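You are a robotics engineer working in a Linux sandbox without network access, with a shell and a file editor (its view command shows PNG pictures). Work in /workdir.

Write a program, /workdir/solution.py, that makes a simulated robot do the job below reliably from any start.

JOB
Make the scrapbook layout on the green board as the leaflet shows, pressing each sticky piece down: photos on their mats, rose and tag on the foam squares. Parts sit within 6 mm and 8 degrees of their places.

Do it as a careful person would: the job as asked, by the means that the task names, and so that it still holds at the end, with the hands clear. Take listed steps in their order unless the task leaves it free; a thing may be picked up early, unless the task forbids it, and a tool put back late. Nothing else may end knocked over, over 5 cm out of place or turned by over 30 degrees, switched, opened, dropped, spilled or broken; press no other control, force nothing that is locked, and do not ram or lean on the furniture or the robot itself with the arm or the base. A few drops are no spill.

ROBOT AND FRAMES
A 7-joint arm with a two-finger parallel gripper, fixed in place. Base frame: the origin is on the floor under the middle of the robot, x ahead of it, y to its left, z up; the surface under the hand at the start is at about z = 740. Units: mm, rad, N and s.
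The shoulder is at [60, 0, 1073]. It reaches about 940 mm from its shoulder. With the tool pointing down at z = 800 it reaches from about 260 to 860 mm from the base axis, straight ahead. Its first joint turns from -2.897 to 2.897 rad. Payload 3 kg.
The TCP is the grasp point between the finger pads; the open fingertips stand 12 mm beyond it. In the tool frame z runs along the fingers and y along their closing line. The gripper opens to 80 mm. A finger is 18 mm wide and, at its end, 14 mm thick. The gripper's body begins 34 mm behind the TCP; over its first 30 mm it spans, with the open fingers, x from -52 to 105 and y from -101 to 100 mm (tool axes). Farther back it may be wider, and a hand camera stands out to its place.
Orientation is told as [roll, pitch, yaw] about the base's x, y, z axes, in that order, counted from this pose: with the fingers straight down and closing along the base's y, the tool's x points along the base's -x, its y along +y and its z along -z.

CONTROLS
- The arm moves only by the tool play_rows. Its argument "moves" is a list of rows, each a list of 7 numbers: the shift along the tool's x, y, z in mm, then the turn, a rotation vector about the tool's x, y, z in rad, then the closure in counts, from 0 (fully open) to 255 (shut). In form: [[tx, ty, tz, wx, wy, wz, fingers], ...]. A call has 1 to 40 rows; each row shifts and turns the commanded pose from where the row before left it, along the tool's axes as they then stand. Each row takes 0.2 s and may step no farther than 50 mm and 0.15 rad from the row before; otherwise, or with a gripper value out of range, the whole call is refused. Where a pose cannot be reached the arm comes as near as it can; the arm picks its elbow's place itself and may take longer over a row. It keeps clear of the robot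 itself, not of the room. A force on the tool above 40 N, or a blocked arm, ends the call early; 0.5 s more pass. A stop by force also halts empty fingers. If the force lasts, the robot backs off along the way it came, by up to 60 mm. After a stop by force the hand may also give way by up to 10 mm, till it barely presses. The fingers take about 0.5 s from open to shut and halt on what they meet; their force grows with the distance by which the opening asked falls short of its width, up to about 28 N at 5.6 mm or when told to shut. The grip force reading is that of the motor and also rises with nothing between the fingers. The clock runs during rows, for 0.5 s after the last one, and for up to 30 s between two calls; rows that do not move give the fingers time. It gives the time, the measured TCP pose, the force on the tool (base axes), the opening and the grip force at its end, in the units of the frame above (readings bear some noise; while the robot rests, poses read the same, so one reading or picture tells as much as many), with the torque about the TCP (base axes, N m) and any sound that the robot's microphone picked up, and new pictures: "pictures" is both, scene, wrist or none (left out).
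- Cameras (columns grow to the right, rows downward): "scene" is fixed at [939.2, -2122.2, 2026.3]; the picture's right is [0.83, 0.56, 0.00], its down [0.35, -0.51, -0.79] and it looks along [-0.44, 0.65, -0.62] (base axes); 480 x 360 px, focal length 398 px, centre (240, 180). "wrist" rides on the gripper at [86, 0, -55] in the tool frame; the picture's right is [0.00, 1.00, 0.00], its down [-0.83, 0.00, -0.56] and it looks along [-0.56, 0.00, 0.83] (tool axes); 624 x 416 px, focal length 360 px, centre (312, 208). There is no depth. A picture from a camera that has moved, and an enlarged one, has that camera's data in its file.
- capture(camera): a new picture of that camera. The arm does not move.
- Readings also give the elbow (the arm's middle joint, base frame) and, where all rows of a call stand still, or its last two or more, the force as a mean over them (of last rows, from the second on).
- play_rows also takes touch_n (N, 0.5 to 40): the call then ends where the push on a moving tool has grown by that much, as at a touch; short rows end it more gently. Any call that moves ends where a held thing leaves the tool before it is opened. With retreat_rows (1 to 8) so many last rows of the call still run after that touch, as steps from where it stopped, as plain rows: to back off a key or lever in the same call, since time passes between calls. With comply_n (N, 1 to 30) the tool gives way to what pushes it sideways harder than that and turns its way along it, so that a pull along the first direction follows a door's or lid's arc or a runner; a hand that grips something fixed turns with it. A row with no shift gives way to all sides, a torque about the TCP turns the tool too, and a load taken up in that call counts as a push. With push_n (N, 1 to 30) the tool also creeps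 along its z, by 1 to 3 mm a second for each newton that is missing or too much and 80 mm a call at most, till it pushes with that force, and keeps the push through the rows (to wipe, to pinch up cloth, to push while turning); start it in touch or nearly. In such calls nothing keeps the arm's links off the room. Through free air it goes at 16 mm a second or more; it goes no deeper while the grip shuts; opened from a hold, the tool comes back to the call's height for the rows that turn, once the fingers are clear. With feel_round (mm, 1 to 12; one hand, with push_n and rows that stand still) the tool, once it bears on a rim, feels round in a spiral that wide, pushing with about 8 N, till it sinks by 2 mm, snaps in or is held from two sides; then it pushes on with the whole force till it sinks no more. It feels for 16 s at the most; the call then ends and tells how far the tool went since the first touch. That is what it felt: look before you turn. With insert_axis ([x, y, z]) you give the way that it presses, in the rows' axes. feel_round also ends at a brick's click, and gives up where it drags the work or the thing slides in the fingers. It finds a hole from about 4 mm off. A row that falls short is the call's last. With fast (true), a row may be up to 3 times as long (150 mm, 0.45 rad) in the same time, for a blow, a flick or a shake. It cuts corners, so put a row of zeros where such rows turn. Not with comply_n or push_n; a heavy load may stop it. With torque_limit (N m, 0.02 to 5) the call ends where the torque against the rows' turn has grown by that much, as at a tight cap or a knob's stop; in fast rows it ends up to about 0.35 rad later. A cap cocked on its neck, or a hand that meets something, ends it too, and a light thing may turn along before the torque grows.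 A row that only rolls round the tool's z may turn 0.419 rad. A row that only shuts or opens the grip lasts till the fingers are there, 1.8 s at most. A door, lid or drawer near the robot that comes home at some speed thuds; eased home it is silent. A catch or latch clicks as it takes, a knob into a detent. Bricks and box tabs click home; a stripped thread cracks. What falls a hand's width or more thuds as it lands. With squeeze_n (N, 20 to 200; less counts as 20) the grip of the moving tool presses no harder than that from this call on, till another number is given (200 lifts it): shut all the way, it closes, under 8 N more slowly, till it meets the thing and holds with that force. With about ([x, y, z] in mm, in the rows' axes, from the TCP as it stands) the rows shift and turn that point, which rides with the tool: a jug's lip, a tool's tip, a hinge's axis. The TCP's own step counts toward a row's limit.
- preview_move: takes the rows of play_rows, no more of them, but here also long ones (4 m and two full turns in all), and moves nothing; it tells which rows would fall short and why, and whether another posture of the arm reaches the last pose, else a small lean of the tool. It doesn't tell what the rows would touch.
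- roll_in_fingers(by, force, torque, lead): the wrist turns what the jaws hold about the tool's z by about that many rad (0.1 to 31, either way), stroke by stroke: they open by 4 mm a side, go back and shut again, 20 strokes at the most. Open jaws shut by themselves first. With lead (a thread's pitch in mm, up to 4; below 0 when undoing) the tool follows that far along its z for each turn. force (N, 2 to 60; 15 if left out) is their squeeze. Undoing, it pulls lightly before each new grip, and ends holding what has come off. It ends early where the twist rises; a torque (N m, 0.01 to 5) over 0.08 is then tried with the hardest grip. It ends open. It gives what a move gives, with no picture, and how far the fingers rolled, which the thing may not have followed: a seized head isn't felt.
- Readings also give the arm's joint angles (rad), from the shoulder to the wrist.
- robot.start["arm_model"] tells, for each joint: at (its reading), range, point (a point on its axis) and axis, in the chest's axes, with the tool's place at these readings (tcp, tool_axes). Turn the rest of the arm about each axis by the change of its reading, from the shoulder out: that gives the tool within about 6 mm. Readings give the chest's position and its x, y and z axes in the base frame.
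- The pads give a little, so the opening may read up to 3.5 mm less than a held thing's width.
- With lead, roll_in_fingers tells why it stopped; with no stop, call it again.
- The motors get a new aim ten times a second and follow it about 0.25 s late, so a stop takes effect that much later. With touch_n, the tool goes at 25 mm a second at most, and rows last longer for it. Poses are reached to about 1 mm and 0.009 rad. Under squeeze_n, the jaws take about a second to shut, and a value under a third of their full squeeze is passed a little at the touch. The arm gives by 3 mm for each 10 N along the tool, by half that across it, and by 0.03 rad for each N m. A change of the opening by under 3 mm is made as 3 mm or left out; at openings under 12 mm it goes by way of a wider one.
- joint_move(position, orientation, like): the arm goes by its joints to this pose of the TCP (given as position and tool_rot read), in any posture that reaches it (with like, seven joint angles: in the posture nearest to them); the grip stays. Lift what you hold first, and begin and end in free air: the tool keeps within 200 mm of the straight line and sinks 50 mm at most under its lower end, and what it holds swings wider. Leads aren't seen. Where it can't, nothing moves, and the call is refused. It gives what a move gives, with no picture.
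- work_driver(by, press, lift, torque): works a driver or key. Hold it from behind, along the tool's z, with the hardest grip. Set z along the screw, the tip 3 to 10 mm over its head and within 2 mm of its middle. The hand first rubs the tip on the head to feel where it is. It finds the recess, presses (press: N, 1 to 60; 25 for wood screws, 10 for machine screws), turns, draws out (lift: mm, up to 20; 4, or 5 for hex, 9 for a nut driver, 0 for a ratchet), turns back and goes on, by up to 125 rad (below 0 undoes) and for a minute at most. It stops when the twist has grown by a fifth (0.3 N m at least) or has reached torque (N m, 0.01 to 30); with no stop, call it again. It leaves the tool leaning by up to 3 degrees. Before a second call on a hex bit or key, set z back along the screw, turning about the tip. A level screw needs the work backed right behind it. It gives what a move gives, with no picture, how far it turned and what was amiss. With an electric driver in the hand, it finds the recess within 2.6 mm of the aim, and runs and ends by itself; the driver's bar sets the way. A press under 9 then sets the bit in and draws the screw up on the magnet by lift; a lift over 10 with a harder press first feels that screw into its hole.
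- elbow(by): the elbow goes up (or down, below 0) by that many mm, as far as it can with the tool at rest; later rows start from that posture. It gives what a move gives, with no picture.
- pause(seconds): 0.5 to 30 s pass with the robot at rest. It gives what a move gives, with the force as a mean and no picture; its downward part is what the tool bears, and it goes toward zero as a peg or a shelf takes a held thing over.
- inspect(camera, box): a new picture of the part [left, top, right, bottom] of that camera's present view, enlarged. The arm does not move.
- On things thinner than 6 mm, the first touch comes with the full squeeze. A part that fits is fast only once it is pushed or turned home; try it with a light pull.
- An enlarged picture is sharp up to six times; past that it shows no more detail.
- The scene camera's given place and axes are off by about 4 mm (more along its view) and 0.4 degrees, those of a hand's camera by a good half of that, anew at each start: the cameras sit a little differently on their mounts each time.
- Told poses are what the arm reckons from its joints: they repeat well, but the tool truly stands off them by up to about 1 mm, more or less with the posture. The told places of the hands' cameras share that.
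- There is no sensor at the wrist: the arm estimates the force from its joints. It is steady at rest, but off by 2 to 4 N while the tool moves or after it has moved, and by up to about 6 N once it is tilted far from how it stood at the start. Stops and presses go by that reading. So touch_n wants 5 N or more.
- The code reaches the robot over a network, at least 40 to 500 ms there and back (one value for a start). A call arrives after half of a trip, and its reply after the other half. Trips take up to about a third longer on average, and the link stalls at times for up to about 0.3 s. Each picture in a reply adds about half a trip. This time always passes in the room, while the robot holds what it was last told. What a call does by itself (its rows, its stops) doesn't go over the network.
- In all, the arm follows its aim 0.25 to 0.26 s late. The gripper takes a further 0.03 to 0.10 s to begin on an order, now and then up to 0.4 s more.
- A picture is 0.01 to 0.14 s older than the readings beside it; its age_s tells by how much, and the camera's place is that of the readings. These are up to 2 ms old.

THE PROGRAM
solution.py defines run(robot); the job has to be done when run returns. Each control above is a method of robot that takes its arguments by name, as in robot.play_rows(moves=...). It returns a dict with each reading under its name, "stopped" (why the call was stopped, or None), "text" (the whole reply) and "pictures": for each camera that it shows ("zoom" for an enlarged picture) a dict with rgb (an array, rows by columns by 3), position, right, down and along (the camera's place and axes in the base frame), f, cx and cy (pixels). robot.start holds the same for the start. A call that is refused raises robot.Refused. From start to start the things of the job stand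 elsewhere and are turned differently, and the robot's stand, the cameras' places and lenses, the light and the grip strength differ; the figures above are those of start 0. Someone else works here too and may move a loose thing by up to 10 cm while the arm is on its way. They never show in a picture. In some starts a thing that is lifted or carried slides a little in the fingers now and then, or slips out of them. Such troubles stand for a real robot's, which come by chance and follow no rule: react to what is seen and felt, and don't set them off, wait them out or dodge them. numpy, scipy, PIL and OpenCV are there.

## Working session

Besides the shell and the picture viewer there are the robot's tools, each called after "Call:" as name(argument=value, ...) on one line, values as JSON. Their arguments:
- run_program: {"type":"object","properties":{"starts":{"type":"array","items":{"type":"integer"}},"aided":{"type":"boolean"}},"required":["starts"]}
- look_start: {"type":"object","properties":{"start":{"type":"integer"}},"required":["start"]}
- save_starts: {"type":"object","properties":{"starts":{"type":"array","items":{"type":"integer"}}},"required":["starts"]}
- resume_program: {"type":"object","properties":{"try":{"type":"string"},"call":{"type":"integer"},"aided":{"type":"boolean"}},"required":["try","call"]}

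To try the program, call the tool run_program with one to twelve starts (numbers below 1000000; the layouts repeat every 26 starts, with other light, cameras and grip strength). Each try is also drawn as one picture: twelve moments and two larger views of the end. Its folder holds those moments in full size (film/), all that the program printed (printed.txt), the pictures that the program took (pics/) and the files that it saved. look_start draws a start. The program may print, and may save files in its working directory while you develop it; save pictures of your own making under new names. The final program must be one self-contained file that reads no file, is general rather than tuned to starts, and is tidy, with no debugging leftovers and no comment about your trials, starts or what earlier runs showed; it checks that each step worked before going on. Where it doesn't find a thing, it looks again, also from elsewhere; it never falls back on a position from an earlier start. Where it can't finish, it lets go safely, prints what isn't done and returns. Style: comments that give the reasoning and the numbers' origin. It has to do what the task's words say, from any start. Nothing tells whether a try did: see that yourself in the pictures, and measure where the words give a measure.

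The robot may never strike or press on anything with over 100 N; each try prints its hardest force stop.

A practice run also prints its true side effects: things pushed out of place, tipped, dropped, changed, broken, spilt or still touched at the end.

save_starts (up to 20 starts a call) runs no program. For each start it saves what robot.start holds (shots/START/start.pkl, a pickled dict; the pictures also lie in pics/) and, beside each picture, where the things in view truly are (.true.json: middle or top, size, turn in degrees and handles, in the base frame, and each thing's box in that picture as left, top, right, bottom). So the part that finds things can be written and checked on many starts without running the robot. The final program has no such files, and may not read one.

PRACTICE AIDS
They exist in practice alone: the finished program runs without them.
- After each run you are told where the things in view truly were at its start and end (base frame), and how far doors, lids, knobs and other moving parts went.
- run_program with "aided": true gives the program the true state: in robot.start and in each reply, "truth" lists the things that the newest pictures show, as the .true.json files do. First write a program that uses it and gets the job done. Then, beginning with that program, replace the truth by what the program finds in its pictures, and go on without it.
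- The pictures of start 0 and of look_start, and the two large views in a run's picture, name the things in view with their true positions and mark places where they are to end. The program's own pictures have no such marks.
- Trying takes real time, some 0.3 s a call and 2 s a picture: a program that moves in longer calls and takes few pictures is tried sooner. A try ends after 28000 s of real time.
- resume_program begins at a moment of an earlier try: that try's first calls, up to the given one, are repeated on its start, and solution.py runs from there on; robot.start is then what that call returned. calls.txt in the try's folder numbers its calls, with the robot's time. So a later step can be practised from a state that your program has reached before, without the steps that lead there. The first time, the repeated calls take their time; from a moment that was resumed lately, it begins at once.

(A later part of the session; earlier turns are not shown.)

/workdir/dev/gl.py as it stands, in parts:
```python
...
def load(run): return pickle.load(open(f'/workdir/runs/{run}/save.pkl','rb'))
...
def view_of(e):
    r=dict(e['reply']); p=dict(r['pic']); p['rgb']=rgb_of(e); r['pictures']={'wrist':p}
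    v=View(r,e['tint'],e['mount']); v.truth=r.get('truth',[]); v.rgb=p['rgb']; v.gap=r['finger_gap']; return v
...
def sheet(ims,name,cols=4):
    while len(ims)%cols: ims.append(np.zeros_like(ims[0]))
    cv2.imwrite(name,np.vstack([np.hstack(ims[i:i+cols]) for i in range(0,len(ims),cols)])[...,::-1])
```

```bash
cd /workdir; cat > dev/g3.py <<'E'
exec(open('/workdir/dev/gl.py').read())
S=load('030_start615'); ims=[]
for n in (142,144,146,149):
    v=view_of(S[n]); ims.append(v.rgb); print(n,v.gap,v.tool[:3,3].round(1),[(t['centre'],t['tilt']) for t in v.truth if 'tag' in t['name']])
sheet(ims,'dev/o.png',2)
E
python dev/g3.py
```

```text
142 79.8 [524.1 244.  819.9] [([560.0, 214.0, 752.0], 8)]
144 42.6 [456.3 397.9 781.1] [([456.0, 398.0, 773.0], 0)]
146 49.7 [457.7 399.  820.4] [([469.0, 379.0, 790.0], 90)]
149 49.7 [458.4 398.2 819.2] [([466.0, 376.0, 789.0], 90)]
```

```bash
cd /workdir && wc -l dev/p*.py && cat dev/build.sh && cat dev/log.py
```

```text
   200 dev/p1_model.py
   251 dev/p2_vision.py
   111 dev/p3_arm.py
   772 dev/p4_job.py
   737 dev/p4_job_029.py
  2071 total
#!/bin/bash
cd /workdir; cat dev/p1_model.py dev/p2_vision.py dev/p3_arm.py dev/p4_job.py "$@" > solution.py; python -m py_compile solution.py && wc -l solution.py


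# ---- development wrapper: logs against the truth, never decides by it ----
import pickle, time, traceback
TN={'red mat':'red photo mat','grey mat':'grey photo mat','letter P':'letter p tile','letter A':'letter a tile','letter R':'letter r tile','letter K':'letter k tile','left foam square':'large foam square','right foam square':'large foam square','tag':'journaling tag','rose':'chipboard rose'}
DROP=0.8
_Job=Job; LOG=open('log.txt','w'); SAVE=[]
def log(*a): print(*a,file=LOG); LOG.flush()
def fm(a): return '['+' '.join('%.1f'%v for v in a)+']'
class Job(_Job):
    truth=[]; rng=np.random.default_rng()
    def view_of(s,reply):
        v=_Job.view_of(s,reply); s.truth=reply.get('truth',[])
        r={k:x for k,x in {**s.arm.reply,**reply}.items() if k in('position','tool_rot','finger_gap','truth','time_s')}
        pic=dict(reply['pictures']['wrist']); pic['png']=cv2.imencode('.png',pic.pop('rgb'))[1]; r['pic']=pic
        v.n=len(SAVE); SAVE.append(dict(kind='view',reply=r,tint=s.tint,mount=s.mount_error)); return v
    def state(s):
        sc=s.scene; return dict(page=sc.page,board=sc.board,rails=[(k.size,p) for k,p in sc.rails],pieces=[(p.pose,p.stuck) for p in sc.pieces])
    def vs(s,name,pose,sk):
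        c=[t for t in s.truth if t['name']==TN.get(name,name) and 'yaw' in t]
        if not c: return 'no truth'
        mid=carry(pose,(0,0,-sk.thick/2)); t=min(c,key=lambda t:norm(mid-t['centre']))
        return 'err %s yaw %.1f tilt %.0f/%s'%(fm(s.scene.board[:3,:3].T@(mid-t['centre'])),np.degrees(wrap(yaw_of(pose)-np.radians(t['yaw']),2*np.pi/sk.turns)),np.degrees(tilt_of(pose)),t['tilt'])
    def at(s,pose): return fm([*(inv(s.scene.board)@pose)[:3,3],np.degrees(yaw_of(inv(s.scene.board)@pose))])
    def find_page(s):
        _Job.find_page(s); log('page',fm(s.scene.page[:3,3]),np.degrees(yaw_of(s.scene.page)).round(1),'tint',s.tint.round(2),'t',s.arm.reply['time_s'])
    def calibrate(s):
        _Job.calibrate(s); log('cal z %.1f'%s.page_z,fm(s.mount_error),s.vs('facing page',s.scene.page,PAGE))
    def take_stock(s):
        _Job.take_stock(s); log('stock',[(p.name,None if p.pose is None else s.at(p.pose)) for p in s.scene.pieces])
    def believes(s,piece,m,views):
        b=_Job.believes(s,piece,m,views); log('  see',piece.name,b,'q %.2f c %.2f e %.2f s %.2f'%(m.quality,m.colour,m.edge,m.seen),s.at(m.pose),s.vs(piece.name,m.pose,piece.sketch),'v',[v.n for v in views])
        SAVE.append(dict(kind='believes',piece=piece.name,pose=m.pose,views=[v.n for v in views],state=s.state())); return b
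    def hunt(s,piece):
        log('  HUNT',piece.name); SAVE.append(dict(kind='hunt',piece=piece.name,state=s.state())); return _Job.hunt(s,piece)
    def track_page(s,view):
        b=_Job.track_page(s,view); m=Match(PAGE,s.scene.page,[view.without([p.body() for p in s.scene.others(None)])]); log('    page',b,'e %.2f s %.2f'%(m.edge,m.seen),s.at(s.scene.page),s.vs('facing page',s.scene.page,PAGE)); return b
    def check_grip(s,piece,view):
        p0=piece.pose; _Job.check_grip(s,piece,view); m=Match(piece.sketch,piece.pose,[view]); e=inv(p0)@piece.pose
        log('    grip e %.2f gap %.1f'%(m.edge,s.arm.gap),'slid',fm([*e[:3,3],np.degrees(yaw_of(e)),np.degrees(tilt_of(e))]),s.vs(piece.name,piece.pose,piece.sketch),'v',view.n)
        SAVE.append(dict(kind='grip',piece=piece.name,pose=p0,views=[view.n],state=s.state()))
    def push(s,piece,start,shift):
        log('  PUSH',s.at(start),fm(s.scene.board[:3,:3].T@shift))
        try: _Job.push(s,piece,start,shift)
        except Trouble as e: log('  TROUBLE pick push',e); raise
    def pick(s,piece,g):
        log('  pick',g.key,'bite %.1f+%.1f w %.1f open %.1f tight %s lean %.2f'%(g.bite,piece.deeper,g.width,g.opening,g.tight,tilt_of(g.tool)),[o.name for o in g.near],'t',s.arm.reply['time_s'])
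        try: _Job.pick(s,piece,g)
        except Trouble as e: log('  TROUBLE pick',e,'gap',s.arm.gap,'dz %.1f'%(s.arm.pose[2,3]-g.tool[2,3])); raise
    def place(s,piece):
        try:
            if getattr(piece,'drops',0)<1 and s.rng.random()<(1 if DROP and 'photo' in piece.name else DROP):
                piece.drops=1; a=s.arm.pose; b=s.carrying_height(piece,s.release_pose(piece)); t=s.rng.uniform(0.05,1.0) if s.rng.random()<0.55 else 1-s.rng.uniform(4,35)/apart(a,b)
                g=(b if t>0.5 else a).copy(); g[:3,3]=a[:3,3]+t*(b[:3,3]-a[:3,3]); g=g@motions([0,0,0,0,s.rng.normal()*0.1,s.rng.normal()*0.2])[0]; g=raised(g,4)
                if not s.arm.reaches(g): g=a
                s.carry_to(piece,g,step=25); s.arm.set_jaws(s.in_hand.width+8); log('  FORCED DROP at',s.at(piece.pose))
                s.arm.move(raised(s.arm.pose,15)); s.arm.set_jaws(0); piece.pose=pose_at(*s.rng.normal(size=2)*20)@piece.pose; raise Trouble('forced')
            _Job.place(s,piece)
            if DROP and piece.name in('tag','rose') and not hasattr(piece,'ups') and s.rng.random()<0.4: piece.ups=1; log('  UPSET'); s.scene.upset(piece)
        except Trouble as e: log('  TROUBLE place',e,'gap',s.arm.gap,s.at(piece.pose)); raise
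    def press(s,piece):
        log('  press miss',fm(s.scene.miss(piece)),'t',s.arm.reply['time_s']); mv=s.arm.move
        def move(goal,**k):
            mv(goal,**k)
            if k.get('rest')==4: log('    F',fm(s.scene.board[:3,:3].T@s.arm.reply['contact_force']),'d',fm(s.scene.board[:3,:3].T@(s.arm.pose-goal)[:3,3]-[0,0,5]))
        s.arm.move=move
        try: _Job.press(s,piece)
        except Trouble as e: log('  TROUBLE press',e); raise
        finally: del s.arm.move
    def amiss(s):
        f=_Job.amiss(s); T={}; log('END amiss',[p.name for p in f]) if f else 0
        for t in s.truth: T.setdefault(t['name'],[]).append(t)
        if 'facing page' in T:
            pg=T['facing page'][0]; P=pose_at(*pg['centre'],np.radians(pg['yaw'])); out=[]
            for p in s.scene.pieces:
                c=[t for t in T.get(TN.get(p.name,p.name),[]) if 'yaw' in t]
                if not c: out.append(p.name[:6]+' unseen'); continue
                e=min(((carry(inv(P),t['centre'])[:2]-p.place,t) for t in c),key=lambda x:norm(x[0]))
                out.append('%s %.1f/%.0f'%(p.name.replace('letter ','')[:6],norm(e[0]),np.degrees(wrap(np.radians(e[1]['yaw']-pg['yaw']),2*np.pi/p.sketch.turns))))
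            log('END',', '.join(out))
        log('PAGE',s.at(s.scene.page),'t',s.arm.reply['time_s']); return f
    def came_along(s,piece,others,at):
        b=_Job.came_along(s,piece,others,at); n=len(SAVE)-1
        log('    ALONG',b,[(o.name,s.vs(o.name,o.pose,o.sketch)) for o in others],'v',n); SAVE.append(dict(kind='along',piece=piece.name,others=[o.name for o in others],moved=s.arm.pose@inv(at),views=[n],state=s.state())); return b
    def restore_page(s):
        log('PAGE before',s.at(s.scene.page)); _Job.restore_page(s)
    def lay(s,piece):
        log(piece.name); _Job.lay(s,piece)
_run=run
def run(robot):
    t0=time.process_time()
    try: _run(robot)
    except Exception: traceback.print_exc(); raise
    finally:
        log('cpu',time.process_time()-t0); pickle.dump(SAVE,open('save.pkl','wb'))
```

```bash
cd /workdir && cat dev/p4_job.py
```

```text
# ------------------------------------------------------------------------------------------------
# What lies where, and how the fingers get at it
# ------------------------------------------------------------------------------------------------

LEAST_BITE = 1.4  # the rounded fingertips ride over a piece if they reach less far down its edge


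class Piece:
    def __init__(self, name, sketch, place, support):
        self.name, self.sketch, self.place, self.support = name, sketch, np.array(place), support
        self.pose = None  # where it was last seen, or last held
        self.home = None  # where it waited on its rails
        self.astray = False  # whether it may have fallen or been pushed since
        self.stuck = None  # its pose on the page, once pressed down
        self.brushed = False  # whether it may have been loosened or shoved since
        self.failed = []  # grips that came to nothing
        self.deeper = 0.0  # what they have taught about the height for a tight grip
        self.pushed_at = None  # its pose on the page before the last push

    def body(self):
        """Its corners, a little grown, for blanking it out of a picture."""
        rim = self.sketch.rim + self.sketch.rim_normals
        return carry(self.pose, np.vstack([lift(rim), lift(rim, -self.sketch.thick)]))


def top_of(sketch, pose, points):
    """The height of a thing's top over these points (zero beside it), and its colour there."""
    own = (points[:, :2] - pose[:2, 3]) @ inv(pose[:2, :2]).T
    layer = sketch.layer_at(own)
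    return np.where(layer >= 0, pose[2, 3] + own @ pose[2, :2], 0), sketch.palette[layer]


def tip_prints(narrow, wide):
    """Points under the fingertips (18 x 14, plus 1.5 for error) between two openings."""
    ys = np.linspace(narrow / 2, wide / 2 + 15.5, 10)
    return np.stack(np.meshgrid(np.linspace(-10.5, 10.5, 8), np.r_[ys, -ys]), -1).reshape(-1, 2)


class Scene:
    def __init__(self):
        self.page = self.board = None
        self.rails = []
        by_name = {}
        for name, sketch, place, on in LAYOUT:
            by_name[name] = Piece(name, sketch, place, by_name.get(on))
        self.pieces = list(by_name.values())

    def set_page(self, pose):
        self.page = pose
        for piece in self.pieces:
            if piece.stuck is not None:
                piece.pose = pose @ piece.stuck

    def add_rails(self, piece):
        """A waiting piece lies on two rails, 4 wide, that run across its long side. They are 0.62
        of its length apart and 0.6 of its width long; 1 mm is added all round for error."""
        size, piece.home = piece.sketch.size, piece.pose
        rail = Sketch(RAILS_HIGH, [('kraft', box(6, 0.6 * size.min() + 2))])
        frame = piece.pose @ pose_at(z=-piece.sketch.thick, yaw=size.argmax() * np.pi / 2)
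        self.rails += [(rail, frame @ pose_at(side * size.max())) for side in (-0.31, 0.31)]

    def others(self, piece):
        return [other for other in self.pieces if other is not piece and other.pose is not None]

    def cover(self, piece):
        """The piece that has been stuck on top of this one, or None."""
        return next((p for p in self.pieces if p.support is piece and p.stuck is not None), None)

    def things(self, without):
        return [(BOARD, self.board), (PAGE, self.page), *self.rails,
                *[(other.sketch, other.pose) for other in self.others(without)]]

    def height(self, points, without):
        """The top of whatever lies under these points, one piece aside."""
        tops = [top_of(*thing, points)[0] for thing in self.things(without)]
        return np.max(tops, 0).clip(self.board[2, 3] - BOARD.thick)

    def explains(self, piece, match, views):
        """Whether the colours at a match are more like what is known to be there than like the
        piece. That tells nothing of blank foam, which has the paper's own colour."""
        if piece.sketch.is_blank:
            return False
        points = carry(match.pose, lift(piece.sketch.spots))
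        tops, colours = map(np.array, zip(*[top_of(*thing, points) for thing in self.things(piece)]))
        known = colours[tops.argmax(0), np.arange(len(points))]
        alike = np.hstack([likeness(view.sample(points[None]), known) for view in views])
        return np.nansum(alike) / (np.isfinite(alike).sum() + 1) > match.colour + 0.12

    def summit(self, without):
        """The highest point of anything on the board."""
        return max([self.board[2, 3] + RAILS_HIGH] + [
            carry(p.pose, lift(p.sketch.outline))[:, 2].max() for p in self.others(without)])

    def rests(self, piece, pose):
        """The poses in which a piece could rest at this spot: on the lowest plane that clears all
        under it. Near a tipping point it may have gone either way, so its weight is shifted about."""
        sketch = piece.sketch
        flat = pose_at(*pose[:2, 3], 0, yaw_of(pose))
        under = np.vstack([sketch.rim - 1.5 * sketch.rim_normals, sketch.grid])
        floor = self.height(carry(flat, lift(under)), piece)
        planes = {tuple(linprog([x, y, 1], -lift(under, 1), -floor, bounds=(None, None)).x.round(3))
                  for x, y in ((0, 0), (5, 0), (-5, 0), (0, 5), (0, -5))}
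        return [flat @ motions([0, 0, z + sketch.thick, np.arctan(b), -np.arctan(a), 0])[0]
                for a, b, z in sorted(planes)]

    def goal(self, piece):
        """Its place; on a mat or a foam square, halfway to where that one really sits."""
        below, place, top = piece.support, piece.place, piece.sketch.thick
        if below and below.stuck is not None:
            place = (place + below.stuck[:2, 3]) / 2
        return self.page @ pose_at(*place, top + (below.sketch.thick if below else 0))

    def upset(self, piece):
        """A grip or a press that went wrong may have shoved the pieces round about. A foam square
        can't be checked through what lies on it, so it counts as not laid."""
        for other in self.others(piece):
            if other.stuck is not None and apart(other.pose, piece.pose) < 70:
                other.brushed = True
                if other is piece.support and other.sketch is FOAM:
                    other.stuck = None

    def miss(self, piece):
        """How far a piece is from its place, in mm and degrees."""
        error = inv(self.goal(piece)) @ piece.pose
        return norm(error[:3, 3]), abs(np.degrees(wrap(yaw_of(error), 2 * np.pi / piece.sketch.turns)))

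    def overhang(self, tool):
        """How far the gripper's body would stand out of the room that is sure to be free: the
        leaflet leans away just behind the board, and other things stand beyond its ends."""
        corners = [(x, y, -34) for x in (-52, 105) for y in (-101, 101)]
        u, v, _ = carry(inv(self.board) @ tool, corners).T
        return max(0, v.max() - 195, np.abs(u).max() - 480)

    def plan_release(self, piece, held, width, arm, heading):
        """The cost and the tool pose for letting go over the place, or None. Fingers that rub the
        page would drag it along, so they stay 1.2 mm clear and the piece falls the last bit."""
        options = []
        for k in range(piece.sketch.turns):
            tool = self.goal(piece) @ pose_at(yaw=2 * np.pi * k / piece.sketch.turns) @ inv(held)
            tips = carry(tool, lift(tip_prints(width, width + 6), TIP))
            fall = max(0.8, (self.height(tips, piece) + 1.2 - tips[:, 2]).max())
            if arm.reaches(tool):
                cost = 0.3 * fall + 0.2 * abs(arm.heading(tool) - heading) + self.overhang(tool)
                options.append((cost, raised(tool, fall)))
        return min(options, key=lambda option: option[0], default=None)

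    def grasps(self, piece, arm, plane, quarter, slide):
        """The grips by one pair of edges, `slide` mm from the middle, the hand square to `plane`."""
        rim = carry(piece.pose, lift(piece.sketch.rim))
        # Fingertips 2 mm below a thin piece hold it well; on foam they stay above its rails.
        depth = min(piece.sketch.thick + 2, 4.5)
        frame = plane @ pose_at(yaw=(quarter + 1) * np.pi / 2) @ pose_at(slide)
        own = carry(inv(frame), rim)
        if min(-own[:, 0].min(), own[:, 0].max()) < 8:
            return
        band = own[np.abs(own[:, 0]) <= 9]
        low, high = band[:, 1].min(), band[:, 1].max()
        edge = min(band[np.abs(band[:, 1] - side) < 1.5, 2].mean() for side in (low, high))
        width = high - low
        # Where the outline goes on widening beside the pads, they squeeze the piece out sideways.
        taper = np.ptp(own[np.abs(own[:, 0]) <= 14, 1]) - width
        # At the rim of the arm's reach the hand leans in, about the jaws' closing line.
        leaning = (frame @ hand_at(0, (low + high) / 2, edge - depth, 0, pitch) @ pose_at(z=-TIP)
                   for pitch in (0, -0.1, 0.1, -0.2, 0.2, -0.3, 0.3))
        tool = next((pose for pose in leaning if arm.reaches(pose)), None)
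        if tool is None or width > 77:
            return
        release = self.plan_release(piece, inv(tool) @ piece.pose, width, arm, arm.heading(tool))
        if release is None:
            return
        for room in {min(wanted, (80 - width) / 2) for wanted in (6, 3.5)}:
            # The prints reach 2 mm in under the edges: what lies there would be gripped too.
            tips = carry(tool, lift(tip_prints(width - 4, width + 2 * room), TIP))
            spare = (tips[:, 2] - self.height(tips, piece)).min()
            back = max(0, 0.3 - spare)
            near = [other for other in self.others(piece)
                    if (tips[:, 2] + back - top_of(other.sketch, other.pose, tips)[0]).min() < 1.2]
            cost = (release[0] - 2 * min(depth - back, 3) + 10 * (depth - back < LEAST_BITE)
                    + 0.08 * abs(slide) + 0.05 * width - 0.3 * room + 1.5 * len(near)
                    + 1.5 * max(0, taper - 1) + 3 * tilt_of(tool) + 0.2 * self.overhang(tool)
                    + 0.4 * abs(wrap(yaw_of(frame) - yaw_of(self.board) - 0.75 * np.pi))
                    + piece.failed.count((quarter, slide)))
            yield SimpleNamespace(cost=cost, key=(quarter, slide), tool=raised(tool, back), near=near,
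                                  bite=depth - back, width=width, opening=width + 2 * room,
                                  tight=spare < 1.0)

    def plan_grasp(self, piece, arm):
        """The best grip: deep, central, with room for the fingers, within reach, and good for laying
        the piece down as well. The hand stands upright, or square to a piece that lies aslant."""
        planes = [pose_at(*piece.pose[:3, 3], yaw_of(piece.pose))]
        planes += [piece.pose] if 0.01 < tilt_of(piece.pose) < 0.35 else []
        options = [grasp for way in itertools.product(planes, range(4), (0, -4, 4, -9, 9, -14, 14, -21, 21))
                   for grasp in self.grasps(piece, arm, *way)]
        if not options:
            raise Impasse('no grip within reach')
        return min(options, key=lambda grasp: grasp.cost)

    def plan_push(self, piece, arm, frame, distance):
        """The tool's start and shift for sliding a piece along the x of `frame` with the shut
        fingertips (28 wide), or None if they or the piece would meet anything."""
        sketch, shift = piece.sketch, distance * frame[:3, 0]
        under = carry(piece.pose, lift(sketch.rim - sketch.rim_normals, -sketch.thick))
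        own = carry(inv(frame), under)
        band = own[np.abs(own[:, 1]) < 14]
        rear, _, foot = band[band[:, 0].argmin()]
        track = np.stack(np.meshgrid(np.arange(-24, distance, 2), np.arange(-15, 16, 2)), -1)
        track = carry(frame, lift(track.reshape(-1, 2) + (rear, 0)))
        tips = max(foot, self.height(track, piece).max()) + 0.5
        way = np.vstack([under + part * shift for part in np.linspace(0.2, 1, 9)])
        starts = [frame @ hand_at(rear - 14, 0, tips + TIP, turn) for turn in (0, np.pi)]
        start = min(starts, key=lambda pose: (not arm.reaches(pose), self.overhang(pose)))
        free = tips < foot + sketch.thick - 1 and (self.height(way, piece) < way[:, 2] + 0.7).all()
        return (start, shift) if free and arm.reaches(start) else None

    def push_clear(self, piece, arm):
        """A piece that lies hard by others leaves no room for a finger. Gives the shortest push
        that makes room, else the longest that there is, else None."""
        after, pushed, longest = copy.copy(self), copy.copy(piece), None
        after.pieces = self.others(piece)
        for distance, quarter, aside in itertools.product((12, 25, 40, 60), range(4), (0, -12, 12)):
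            frame = pose_at(*piece.pose[:2, 3], 0, yaw_of(piece.pose) + quarter * np.pi / 2)
            push = self.plan_push(piece, arm, frame @ pose_at(0, aside), distance)
            if push:
                pushed.pose = self.rests(piece, pose_at(*push[1]) @ piece.pose)[0]
                if top_of(BOARD, self.board, pushed.pose[None, :3, 3])[0][0] > 0:
                    longest = push
                    if after.plan_grasp(pushed, arm).bite >= LEAST_BITE:
                        return push
        return longest

    def push_home(self, piece, arm):
        """A grip on a photo that lies on its mat can stick the two together, so it is slid home
        instead. The flat fingertips also square it up, by about a degree for each mm."""
        goal = self.goal(piece)
        off, askew = self.miss(piece)
        if piece.support is None or abs(piece.pose[2, 3] - goal[2, 3]) > 0.7 or off > 30 or askew > 25:
            return None
        frames = [pose_at(*piece.pose[:2, 3], 0, yaw_of(goal) + k * np.pi / 2) for k in range(4)]
        way, frame = max((((inv(f) @ goal)[0, 3], f) for f in frames), key=lambda option: option[0])
        return self.plan_push(piece, arm, frame, max(way, askew if askew > 3 else 0))


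# ------------------------------------------------------------------------------------------------
# The job
# ------------------------------------------------------------------------------------------------

CLOSE, WIDE, HIGH = 72, 125, 290  # heights of the TCP over the page for looking
TRIES = 16  # rounds of looking and handling that one piece may take


class Job:
    def __init__(self, robot):
        self.robot, self.arm, self.scene = robot, Arm(robot), Scene()
        self.tint, self.mount_error = np.zeros(3), np.zeros(3)
        self.page_z = 747.5  # the table at about 740, the board and the page; soon measured
        self.in_hand = None
        self.faults = {}  # by piece: why it is not done

    # --- Looking ---------------------------------------------------------------------------------

    def picture(self):
        """Pictures lag by up to 0.14 s, so they are taken after the arm has come to rest."""
        return self.view_of(self.robot.capture(camera='wrist'))

    def view_of(self, reply):
        return View({**self.arm.reply, **reply}, self.tint, self.mount_error)
< truncated lines 269-461 >
...def locate(self, piece):
        """Look at the piece from close by, each time before it is touched; gives the picture."""
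        if piece.pose is not None and not piece.astray:
            laid = self.scene.miss(piece)[0] < 20
            tool = self.arm.pose if laid else self.scene.plan_grasp(piece, self.arm).tool
            view = self.look(piece.pose[:3, 3], self.arm.heading(tool), CLOSE)
            match = refit(piece.sketch, piece.pose, [view])
            if self.believes(piece, match, [view]) and apart(match.pose, piece.pose) < 6:
                piece.pose = match.pose
                return view
        return self.hunt(piece)

    # --- Handling --------------------------------------------------------------------------------

    def holds(self):
        """Empty jaws shut; on foam, which squashes most, they stop at about 0.7 of its width."""
        return self.arm.gap > 0.5 * self.in_hand.width

    def carry_to(self, piece, tool, **options):
        """Move the held piece, and keep track of it so that it can be found if it slips out."""
        arrived = self.arm.attempt(tool, **options)
        piece.pose = self.arm.pose @ self.in_hand.held
        if not (arrived and self.holds()):
            raise Trouble(self.arm.reply['stopped'] or 'it slipped out')

    def carrying_height(self, piece, tool):
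        """The pose lifted to where piece and fingers pass 8 mm over everything. That is low, so a
        piece that slips out does not fall far."""
        underside = carry(tool @ self.in_hand.held, lift(piece.sketch.outline, -piece.sketch.thick))
        tips = carry(tool, lift(tip_prints(0, self.in_hand.width), TIP))
        return raised(tool, self.scene.summit(piece) + 8 - np.r_[underside, tips][:, 2].min())

    def push(self, piece, start, shift):
        """Slide a piece with the shut fingertips, which start 4 mm short of it."""
        arm = self.arm
        self.rise(CLOSE - TIP)
        arm.set_jaws(0)
        arm.move(raised(start, 25))
        arm.move(raised(start, 0.7), step=4, touch_n=8)
        if not arm.ease(start, 0.25):
            raise Trouble('the fingers did not get down behind it')
        piece.pose, piece.astray = pose_at(*shift) @ piece.pose, True
        arm.move(pose_at(*shift * (1 + 4 / norm(shift))) @ start, step=3, touch_n=8)
        self.let_go()

    def pick(self, piece, grasp):
        """Take a piece by its edges and lift it. One that lies flat offers only 2 mm of edge: the
        fingertips ride over it if they are a little high, and take what is under it as well if
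        they touch that. So after a failure the next grip is made higher or deeper."""
        arm, scene = self.arm, self.scene
        piece.failed.append(grasp.key)
        tool = raised(grasp.tool, -piece.deeper * grasp.tight)
        if abs(arm.heading(tool) - arm.heading(arm.pose)) > 0.3:
            arm.move(raised(tool, CLOSE - TIP), rest=0)
        arm.aim_jaws(grasp.opening)
        above = max(scene.summit(None) + 6 - (tool[2, 3] - TIP), 8) + 50 * tilt_of(tool)
        arm.move(tool @ pose_at(z=-above), step=25)
        arm.move(raised(tool, 0.7 * grasp.tight), step=4, touch_n=8)
        for other in grasp.near:
            other.brushed = other.stuck is not None

        def failure(deeper, what):
            piece.deeper = np.clip(piece.deeper + deeper * grasp.tight, -0.6, 0.8)
            scene.upset(piece)
            return Trouble(what)

        if not arm.ease(tool, 0.15 if grasp.tight else 0.5):
            raise failure(-0.3, 'the fingers did not get down beside it')
        arm.set_jaws(0)
        tool = arm.pose
        self.in_hand = SimpleNamespace(piece=piece, held=inv(tool) @ piece.pose, width=grasp.width)
        if arm.gap > grasp.width + 2:
            raise failure(-0.4, 'the fingers closed on something wider')
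        try:
            self.carry_to(piece, self.carrying_height(piece, tool), step=8)
        except Trouble:
            raise failure(0.25, 'the fingers did not keep hold of it') from None
        if grasp.near and self.came_along(piece, grasp.near, tool):
            self.carry_to(piece, raised(tool, 1), step=5)
            raise failure(-0.3, 'the piece under it came along')
        piece.failed.remove(grasp.key)

    def came_along(self, piece, others, gripped_at):
        """Whether one of these others was lifted too. 20 mm up, the camera sees in underneath."""
        self.carry_to(piece, raised(gripped_at, 20), step=8)
        views = [self.picture().without([piece.body()])]
        moved = self.arm.pose @ inv(gripped_at)
        for other in others:
            stayed, lifted = (fit(other.sketch, pose, views, 1.5, 0.03, rounds=8)
                              for pose in (other.pose, moved @ other.pose))
            if lifted.quality > max(0.45, stayed.quality):
                return True
        return False

    def check_grip(self, piece, view):
        """See how the piece really sits in the fingers: it turns as they close, and may slide.
        Foam is squashed out of shape there, so it is judged only once it lies."""
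        match = refit(piece.sketch, piece.pose, [view])
        if match.edge > 0.45 and piece.sketch is not FOAM:
            piece.pose = match.pose
            self.in_hand.held = inv(view.tool) @ match.pose

    def release_pose(self, piece):
        arm, grip = self.arm, self.in_hand
        plan = self.scene.plan_release(piece, grip.held, grip.width, arm, arm.heading(arm.pose))
        if plan is None:
            raise Trouble('its place is out of reach with this grip')
        return plan[1]

    def place(self, piece):
        """Carry the piece over its place. One picture shows both it and the page's print, so the
        camera's remaining error cancels."""
        self.carry_to(piece, self.carrying_height(piece, self.release_pose(piece)), step=25)
        view = self.picture()
        self.check_grip(piece, view)
        if not self.track_page(view):
            piece.astray = True
            self.let_go()
            self.refind_page()
            return
        tool = self.release_pose(piece)
        self.carry_to(piece, raised(tool, 6), step=8)
        self.carry_to(piece, tool, step=3)
        self.arm.set_jaws(self.in_hand.width + 6)
        piece.pose, self.in_hand = self.scene.rests(piece, piece.pose)[0], None

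    def press(self, piece):
        """Press the middle with shut fingertips. The arm gives 2.5 N/mm, so aiming 5 mm under the
        top makes about 12 N. The force and the height under load show that the piece is there."""
        arm = self.arm
        top = hand_at(*piece.pose[:3, 3], arm.heading(arm.pose))
        # As it gives, the arm also swings outward by 0.15 of that way, which would shove the page.
        slant = carry(pose_at(yaw=arm.bearing(top)), (0.15, 0, 1))

        def over(height):
            return pose_at(*height * slant) @ raised(top, TIP)

        arm.set_jaws(0)
        arm.move(over(6), step=25)
        idle = arm.reply['contact_force'][2]
        arm.move(over(-5), step=2.5, rest=4)
        force, high = arm.reply['contact_force'][2] - idle, arm.pose[2, 3] - over(0)[2, 3]
        arm.move(over(12), step=5, rest=0)
        # The force reading is off by up to 5 N; the height is true to 0.6 mm.
        if force < 4 or not -1.5 < high < 0.85:
            self.scene.upset(piece)
            raise Trouble(f'the press read {force:.0f} N at {high:+.1f} mm from its top')
        piece.stuck, piece.brushed = inv(self.scene.page) @ piece.pose, False
        if piece.support:
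            piece.support.brushed = False

    def let_go(self):
        """Set down what the fingers still hold, right where they are, and lift the hand clear."""
        arm, grip = self.arm, self.in_hand
        self.in_hand = None
        if grip and arm.gap > 10:
            piece = grip.piece
            piece.pose = arm.pose @ grip.held
            points = np.r_[carry(piece.pose, lift(piece.sketch.rim, -piece.sketch.thick)),
                           carry(arm.pose, lift(tip_prints(0, grip.width + 6), TIP))]
            fall = (points[:, 2] - self.scene.height(points, piece)).min() - 1.5
            if fall > 0:
                arm.attempt(raised(arm.pose, -fall), step=4, touch_n=6)
            arm.set_jaws(max(arm.gap, grip.width) + 6)
        lack = self.page_z + CLOSE - arm.pose[2, 3]
        if lack > 0:
            arm.attempt(raised(arm.pose, lack), step=10)
        arm.set_jaws(80)

    def lay_support(self, piece):
        """See to the mat or foam square first. If the piece is in the way, it goes back to its rails."""
        scene = self.scene
        if piece.home is not None and scene.miss(piece)[0] < 90:
            self.locate(piece)
            self.pick(piece, scene.plan_grasp(piece, self.arm))
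            over_rails = self.carrying_height(piece, piece.home @ inv(self.in_hand.held))
            self.carry_to(piece, over_rails, step=25)
            self.let_go()
            piece.astray = True
        self.lay(piece.support)
        if piece.support.stuck is None:
            raise Impasse(f'the {piece.support.name} is not down')

    def advance(self, piece, slack):
        """Look at a piece and do what it needs next: press it, push it, or carry it to its place."""
        scene = self.scene
        if piece.support and piece.support.stuck is None:
            self.lay_support(piece)
        view = self.locate(piece)
        if scene.miss(piece)[0] < 20 and not self.track_page(view):
            piece.astray = True
            self.refind_page()
            self.locate(piece)
        # Well within the 6 mm and 8 degrees asked, as the pictures may be 1.5 mm and 2 degrees off.
        off, askew = scene.miss(piece)
        if max(off / 3.3, askew / 4.5) < slack:
            self.press(piece)
            return
        grasp = scene.plan_grasp(piece, self.arm)
        # If the last push did not budge it, it sticks already and only dragged the page along.
        on_page, push = inv(scene.page) @ piece.pose, None
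        if grasp.tight and (piece.pushed_at is None or apart(piece.pushed_at, on_page) > 1.5):
            push = scene.push_home(piece, self.arm)
            if not push and grasp.bite < LEAST_BITE:
                push = scene.push_clear(piece, self.arm)
        if push:
            piece.pushed_at = on_page
            self.push(piece, *push)
        elif grasp.bite > 0:
            self.pick(piece, grasp)
            self.place(piece)
        else:
            raise Impasse('no room for the fingers')

    def lay(self, piece):
        """Work on a piece till it is pressed down; less strictly once it has proved awkward."""
        fault, piece.stuck, piece.brushed = 'it would not stay on its place', None, False
        for done in range(TRIES):
            try:
                self.advance(piece, 1 if done < 4 else 1.35)
            except Trouble as trouble:
                fault, piece.astray = str(trouble), True
                self.let_go()
                if isinstance(trouble, Impasse):
                    break
            if piece.stuck is not None:
                self.faults.pop(piece.name, None)
                return
        self.faults[piece.name] = fault

    def mend(self):
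        """Check and press again what the fingers may have loosened, through what is stuck on it."""
        for piece in self.scene.pieces:
            if piece.brushed:
                piece.brushed = False
                self.lay(self.scene.cover(piece) or piece)

    def restore_page(self):
        """Pressing and gripping make the loose page creep. It is slid back by the shut fingertips on
        one end or the other of its bare stripes, which squares it too. They slip, so they go a third
        farther than it has to."""
        arm, scene = self.arm, self.scene
        home, ends = raised(scene.board, PAGE.thick), np.array([(-110, 90, TIP), (110, 90, TIP)])
        for _ in range(5):
            if not self.track_page(self.look(scene.page[:3, 3], yaw_of(home) + np.pi / 2, WIDE)):
                self.refind_page()
            end, shift = max(zip(carry(scene.page, ends), carry(home, ends) - carry(scene.page, ends)),
                             key=lambda pair: norm(pair[1]))
            start = hand_at(*end, yaw_of(home) + np.pi / 2)
            if norm(shift) < 3.5 or not arm.reaches(start):
                return
            arm.set_jaws(0)
            arm.move(raised(start, 12), step=25)
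            arm.move(raised(start, -2), step=3)
            arm.move(pose_at(*1.33 * shift[:2]) @ raised(start, -2), step=1.5, rest=2)
            arm.move(raised(arm.pose, 20), step=5)
            arm.set_jaws(80)
            scene.set_page(pose_at(*shift[:2] / 2) @ scene.page)

    def amiss(self):
        """A look over the whole page; gives the pressed pieces that are not seen on their places.
        The foam squares are hidden by then, and the mats show only as borders."""
        scene = self.scene
        self.arm.aim_jaws(80)
        views = self.look_twice(scene.page @ pose_at(35, -25), WIDE + 25)
        self.track_page(views[-1])
        pressed, wrong = [piece for piece in scene.pieces if piece.stuck is not None], []
        for piece in pressed:
            if piece.sketch is not FOAM:
                above = [p.body() for p in pressed if p.pose[2, 3] > piece.pose[2, 3] + 1.5]
                match = refit(piece.sketch, piece.pose, [view.without(above) for view in views])
                piece.pose = match.pose
                off, askew = scene.miss(piece)
                if match.edge < 0.4 or off > 5.5 or askew > 7.5:
                    wrong.append(piece)
        return wrong

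    def work(self):
        for last_try in (False, False, True):
            try:
                self.find_page()
                self.calibrate()
                break
            except Trouble:
                if last_try:
                    raise
        self.take_stock()
        # What could not be laid in its turn gets a second chance, on a board that is emptier.
        for piece in 2 * self.scene.pieces:
            if piece.stuck is None:
                self.lay(piece)
                self.mend()
        self.restore_page()
        wrong = self.amiss()
        if wrong:
            for piece in wrong:
                piece.brushed = True
            self.mend()
            for piece in self.amiss():
                self.faults[piece.name] = 'not seen on its place in the last look'


def run(robot):
    job = Job(robot)
    try:
        job.work()
    except Exception as error:  # whatever it was, the hand still has to let go and report
        print(f'Stopped early: {error!r}')
    job.let_go()
    undone = [f'{piece.name} ({job.faults.get(piece.name, "not laid")})' for piece in job.scene.pieces
              if piece.stuck is None or piece.name in job.faults]
    print('Not done: ' + ', '.join(undone) if undone else 'All pieces are pressed down on their places.')
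```

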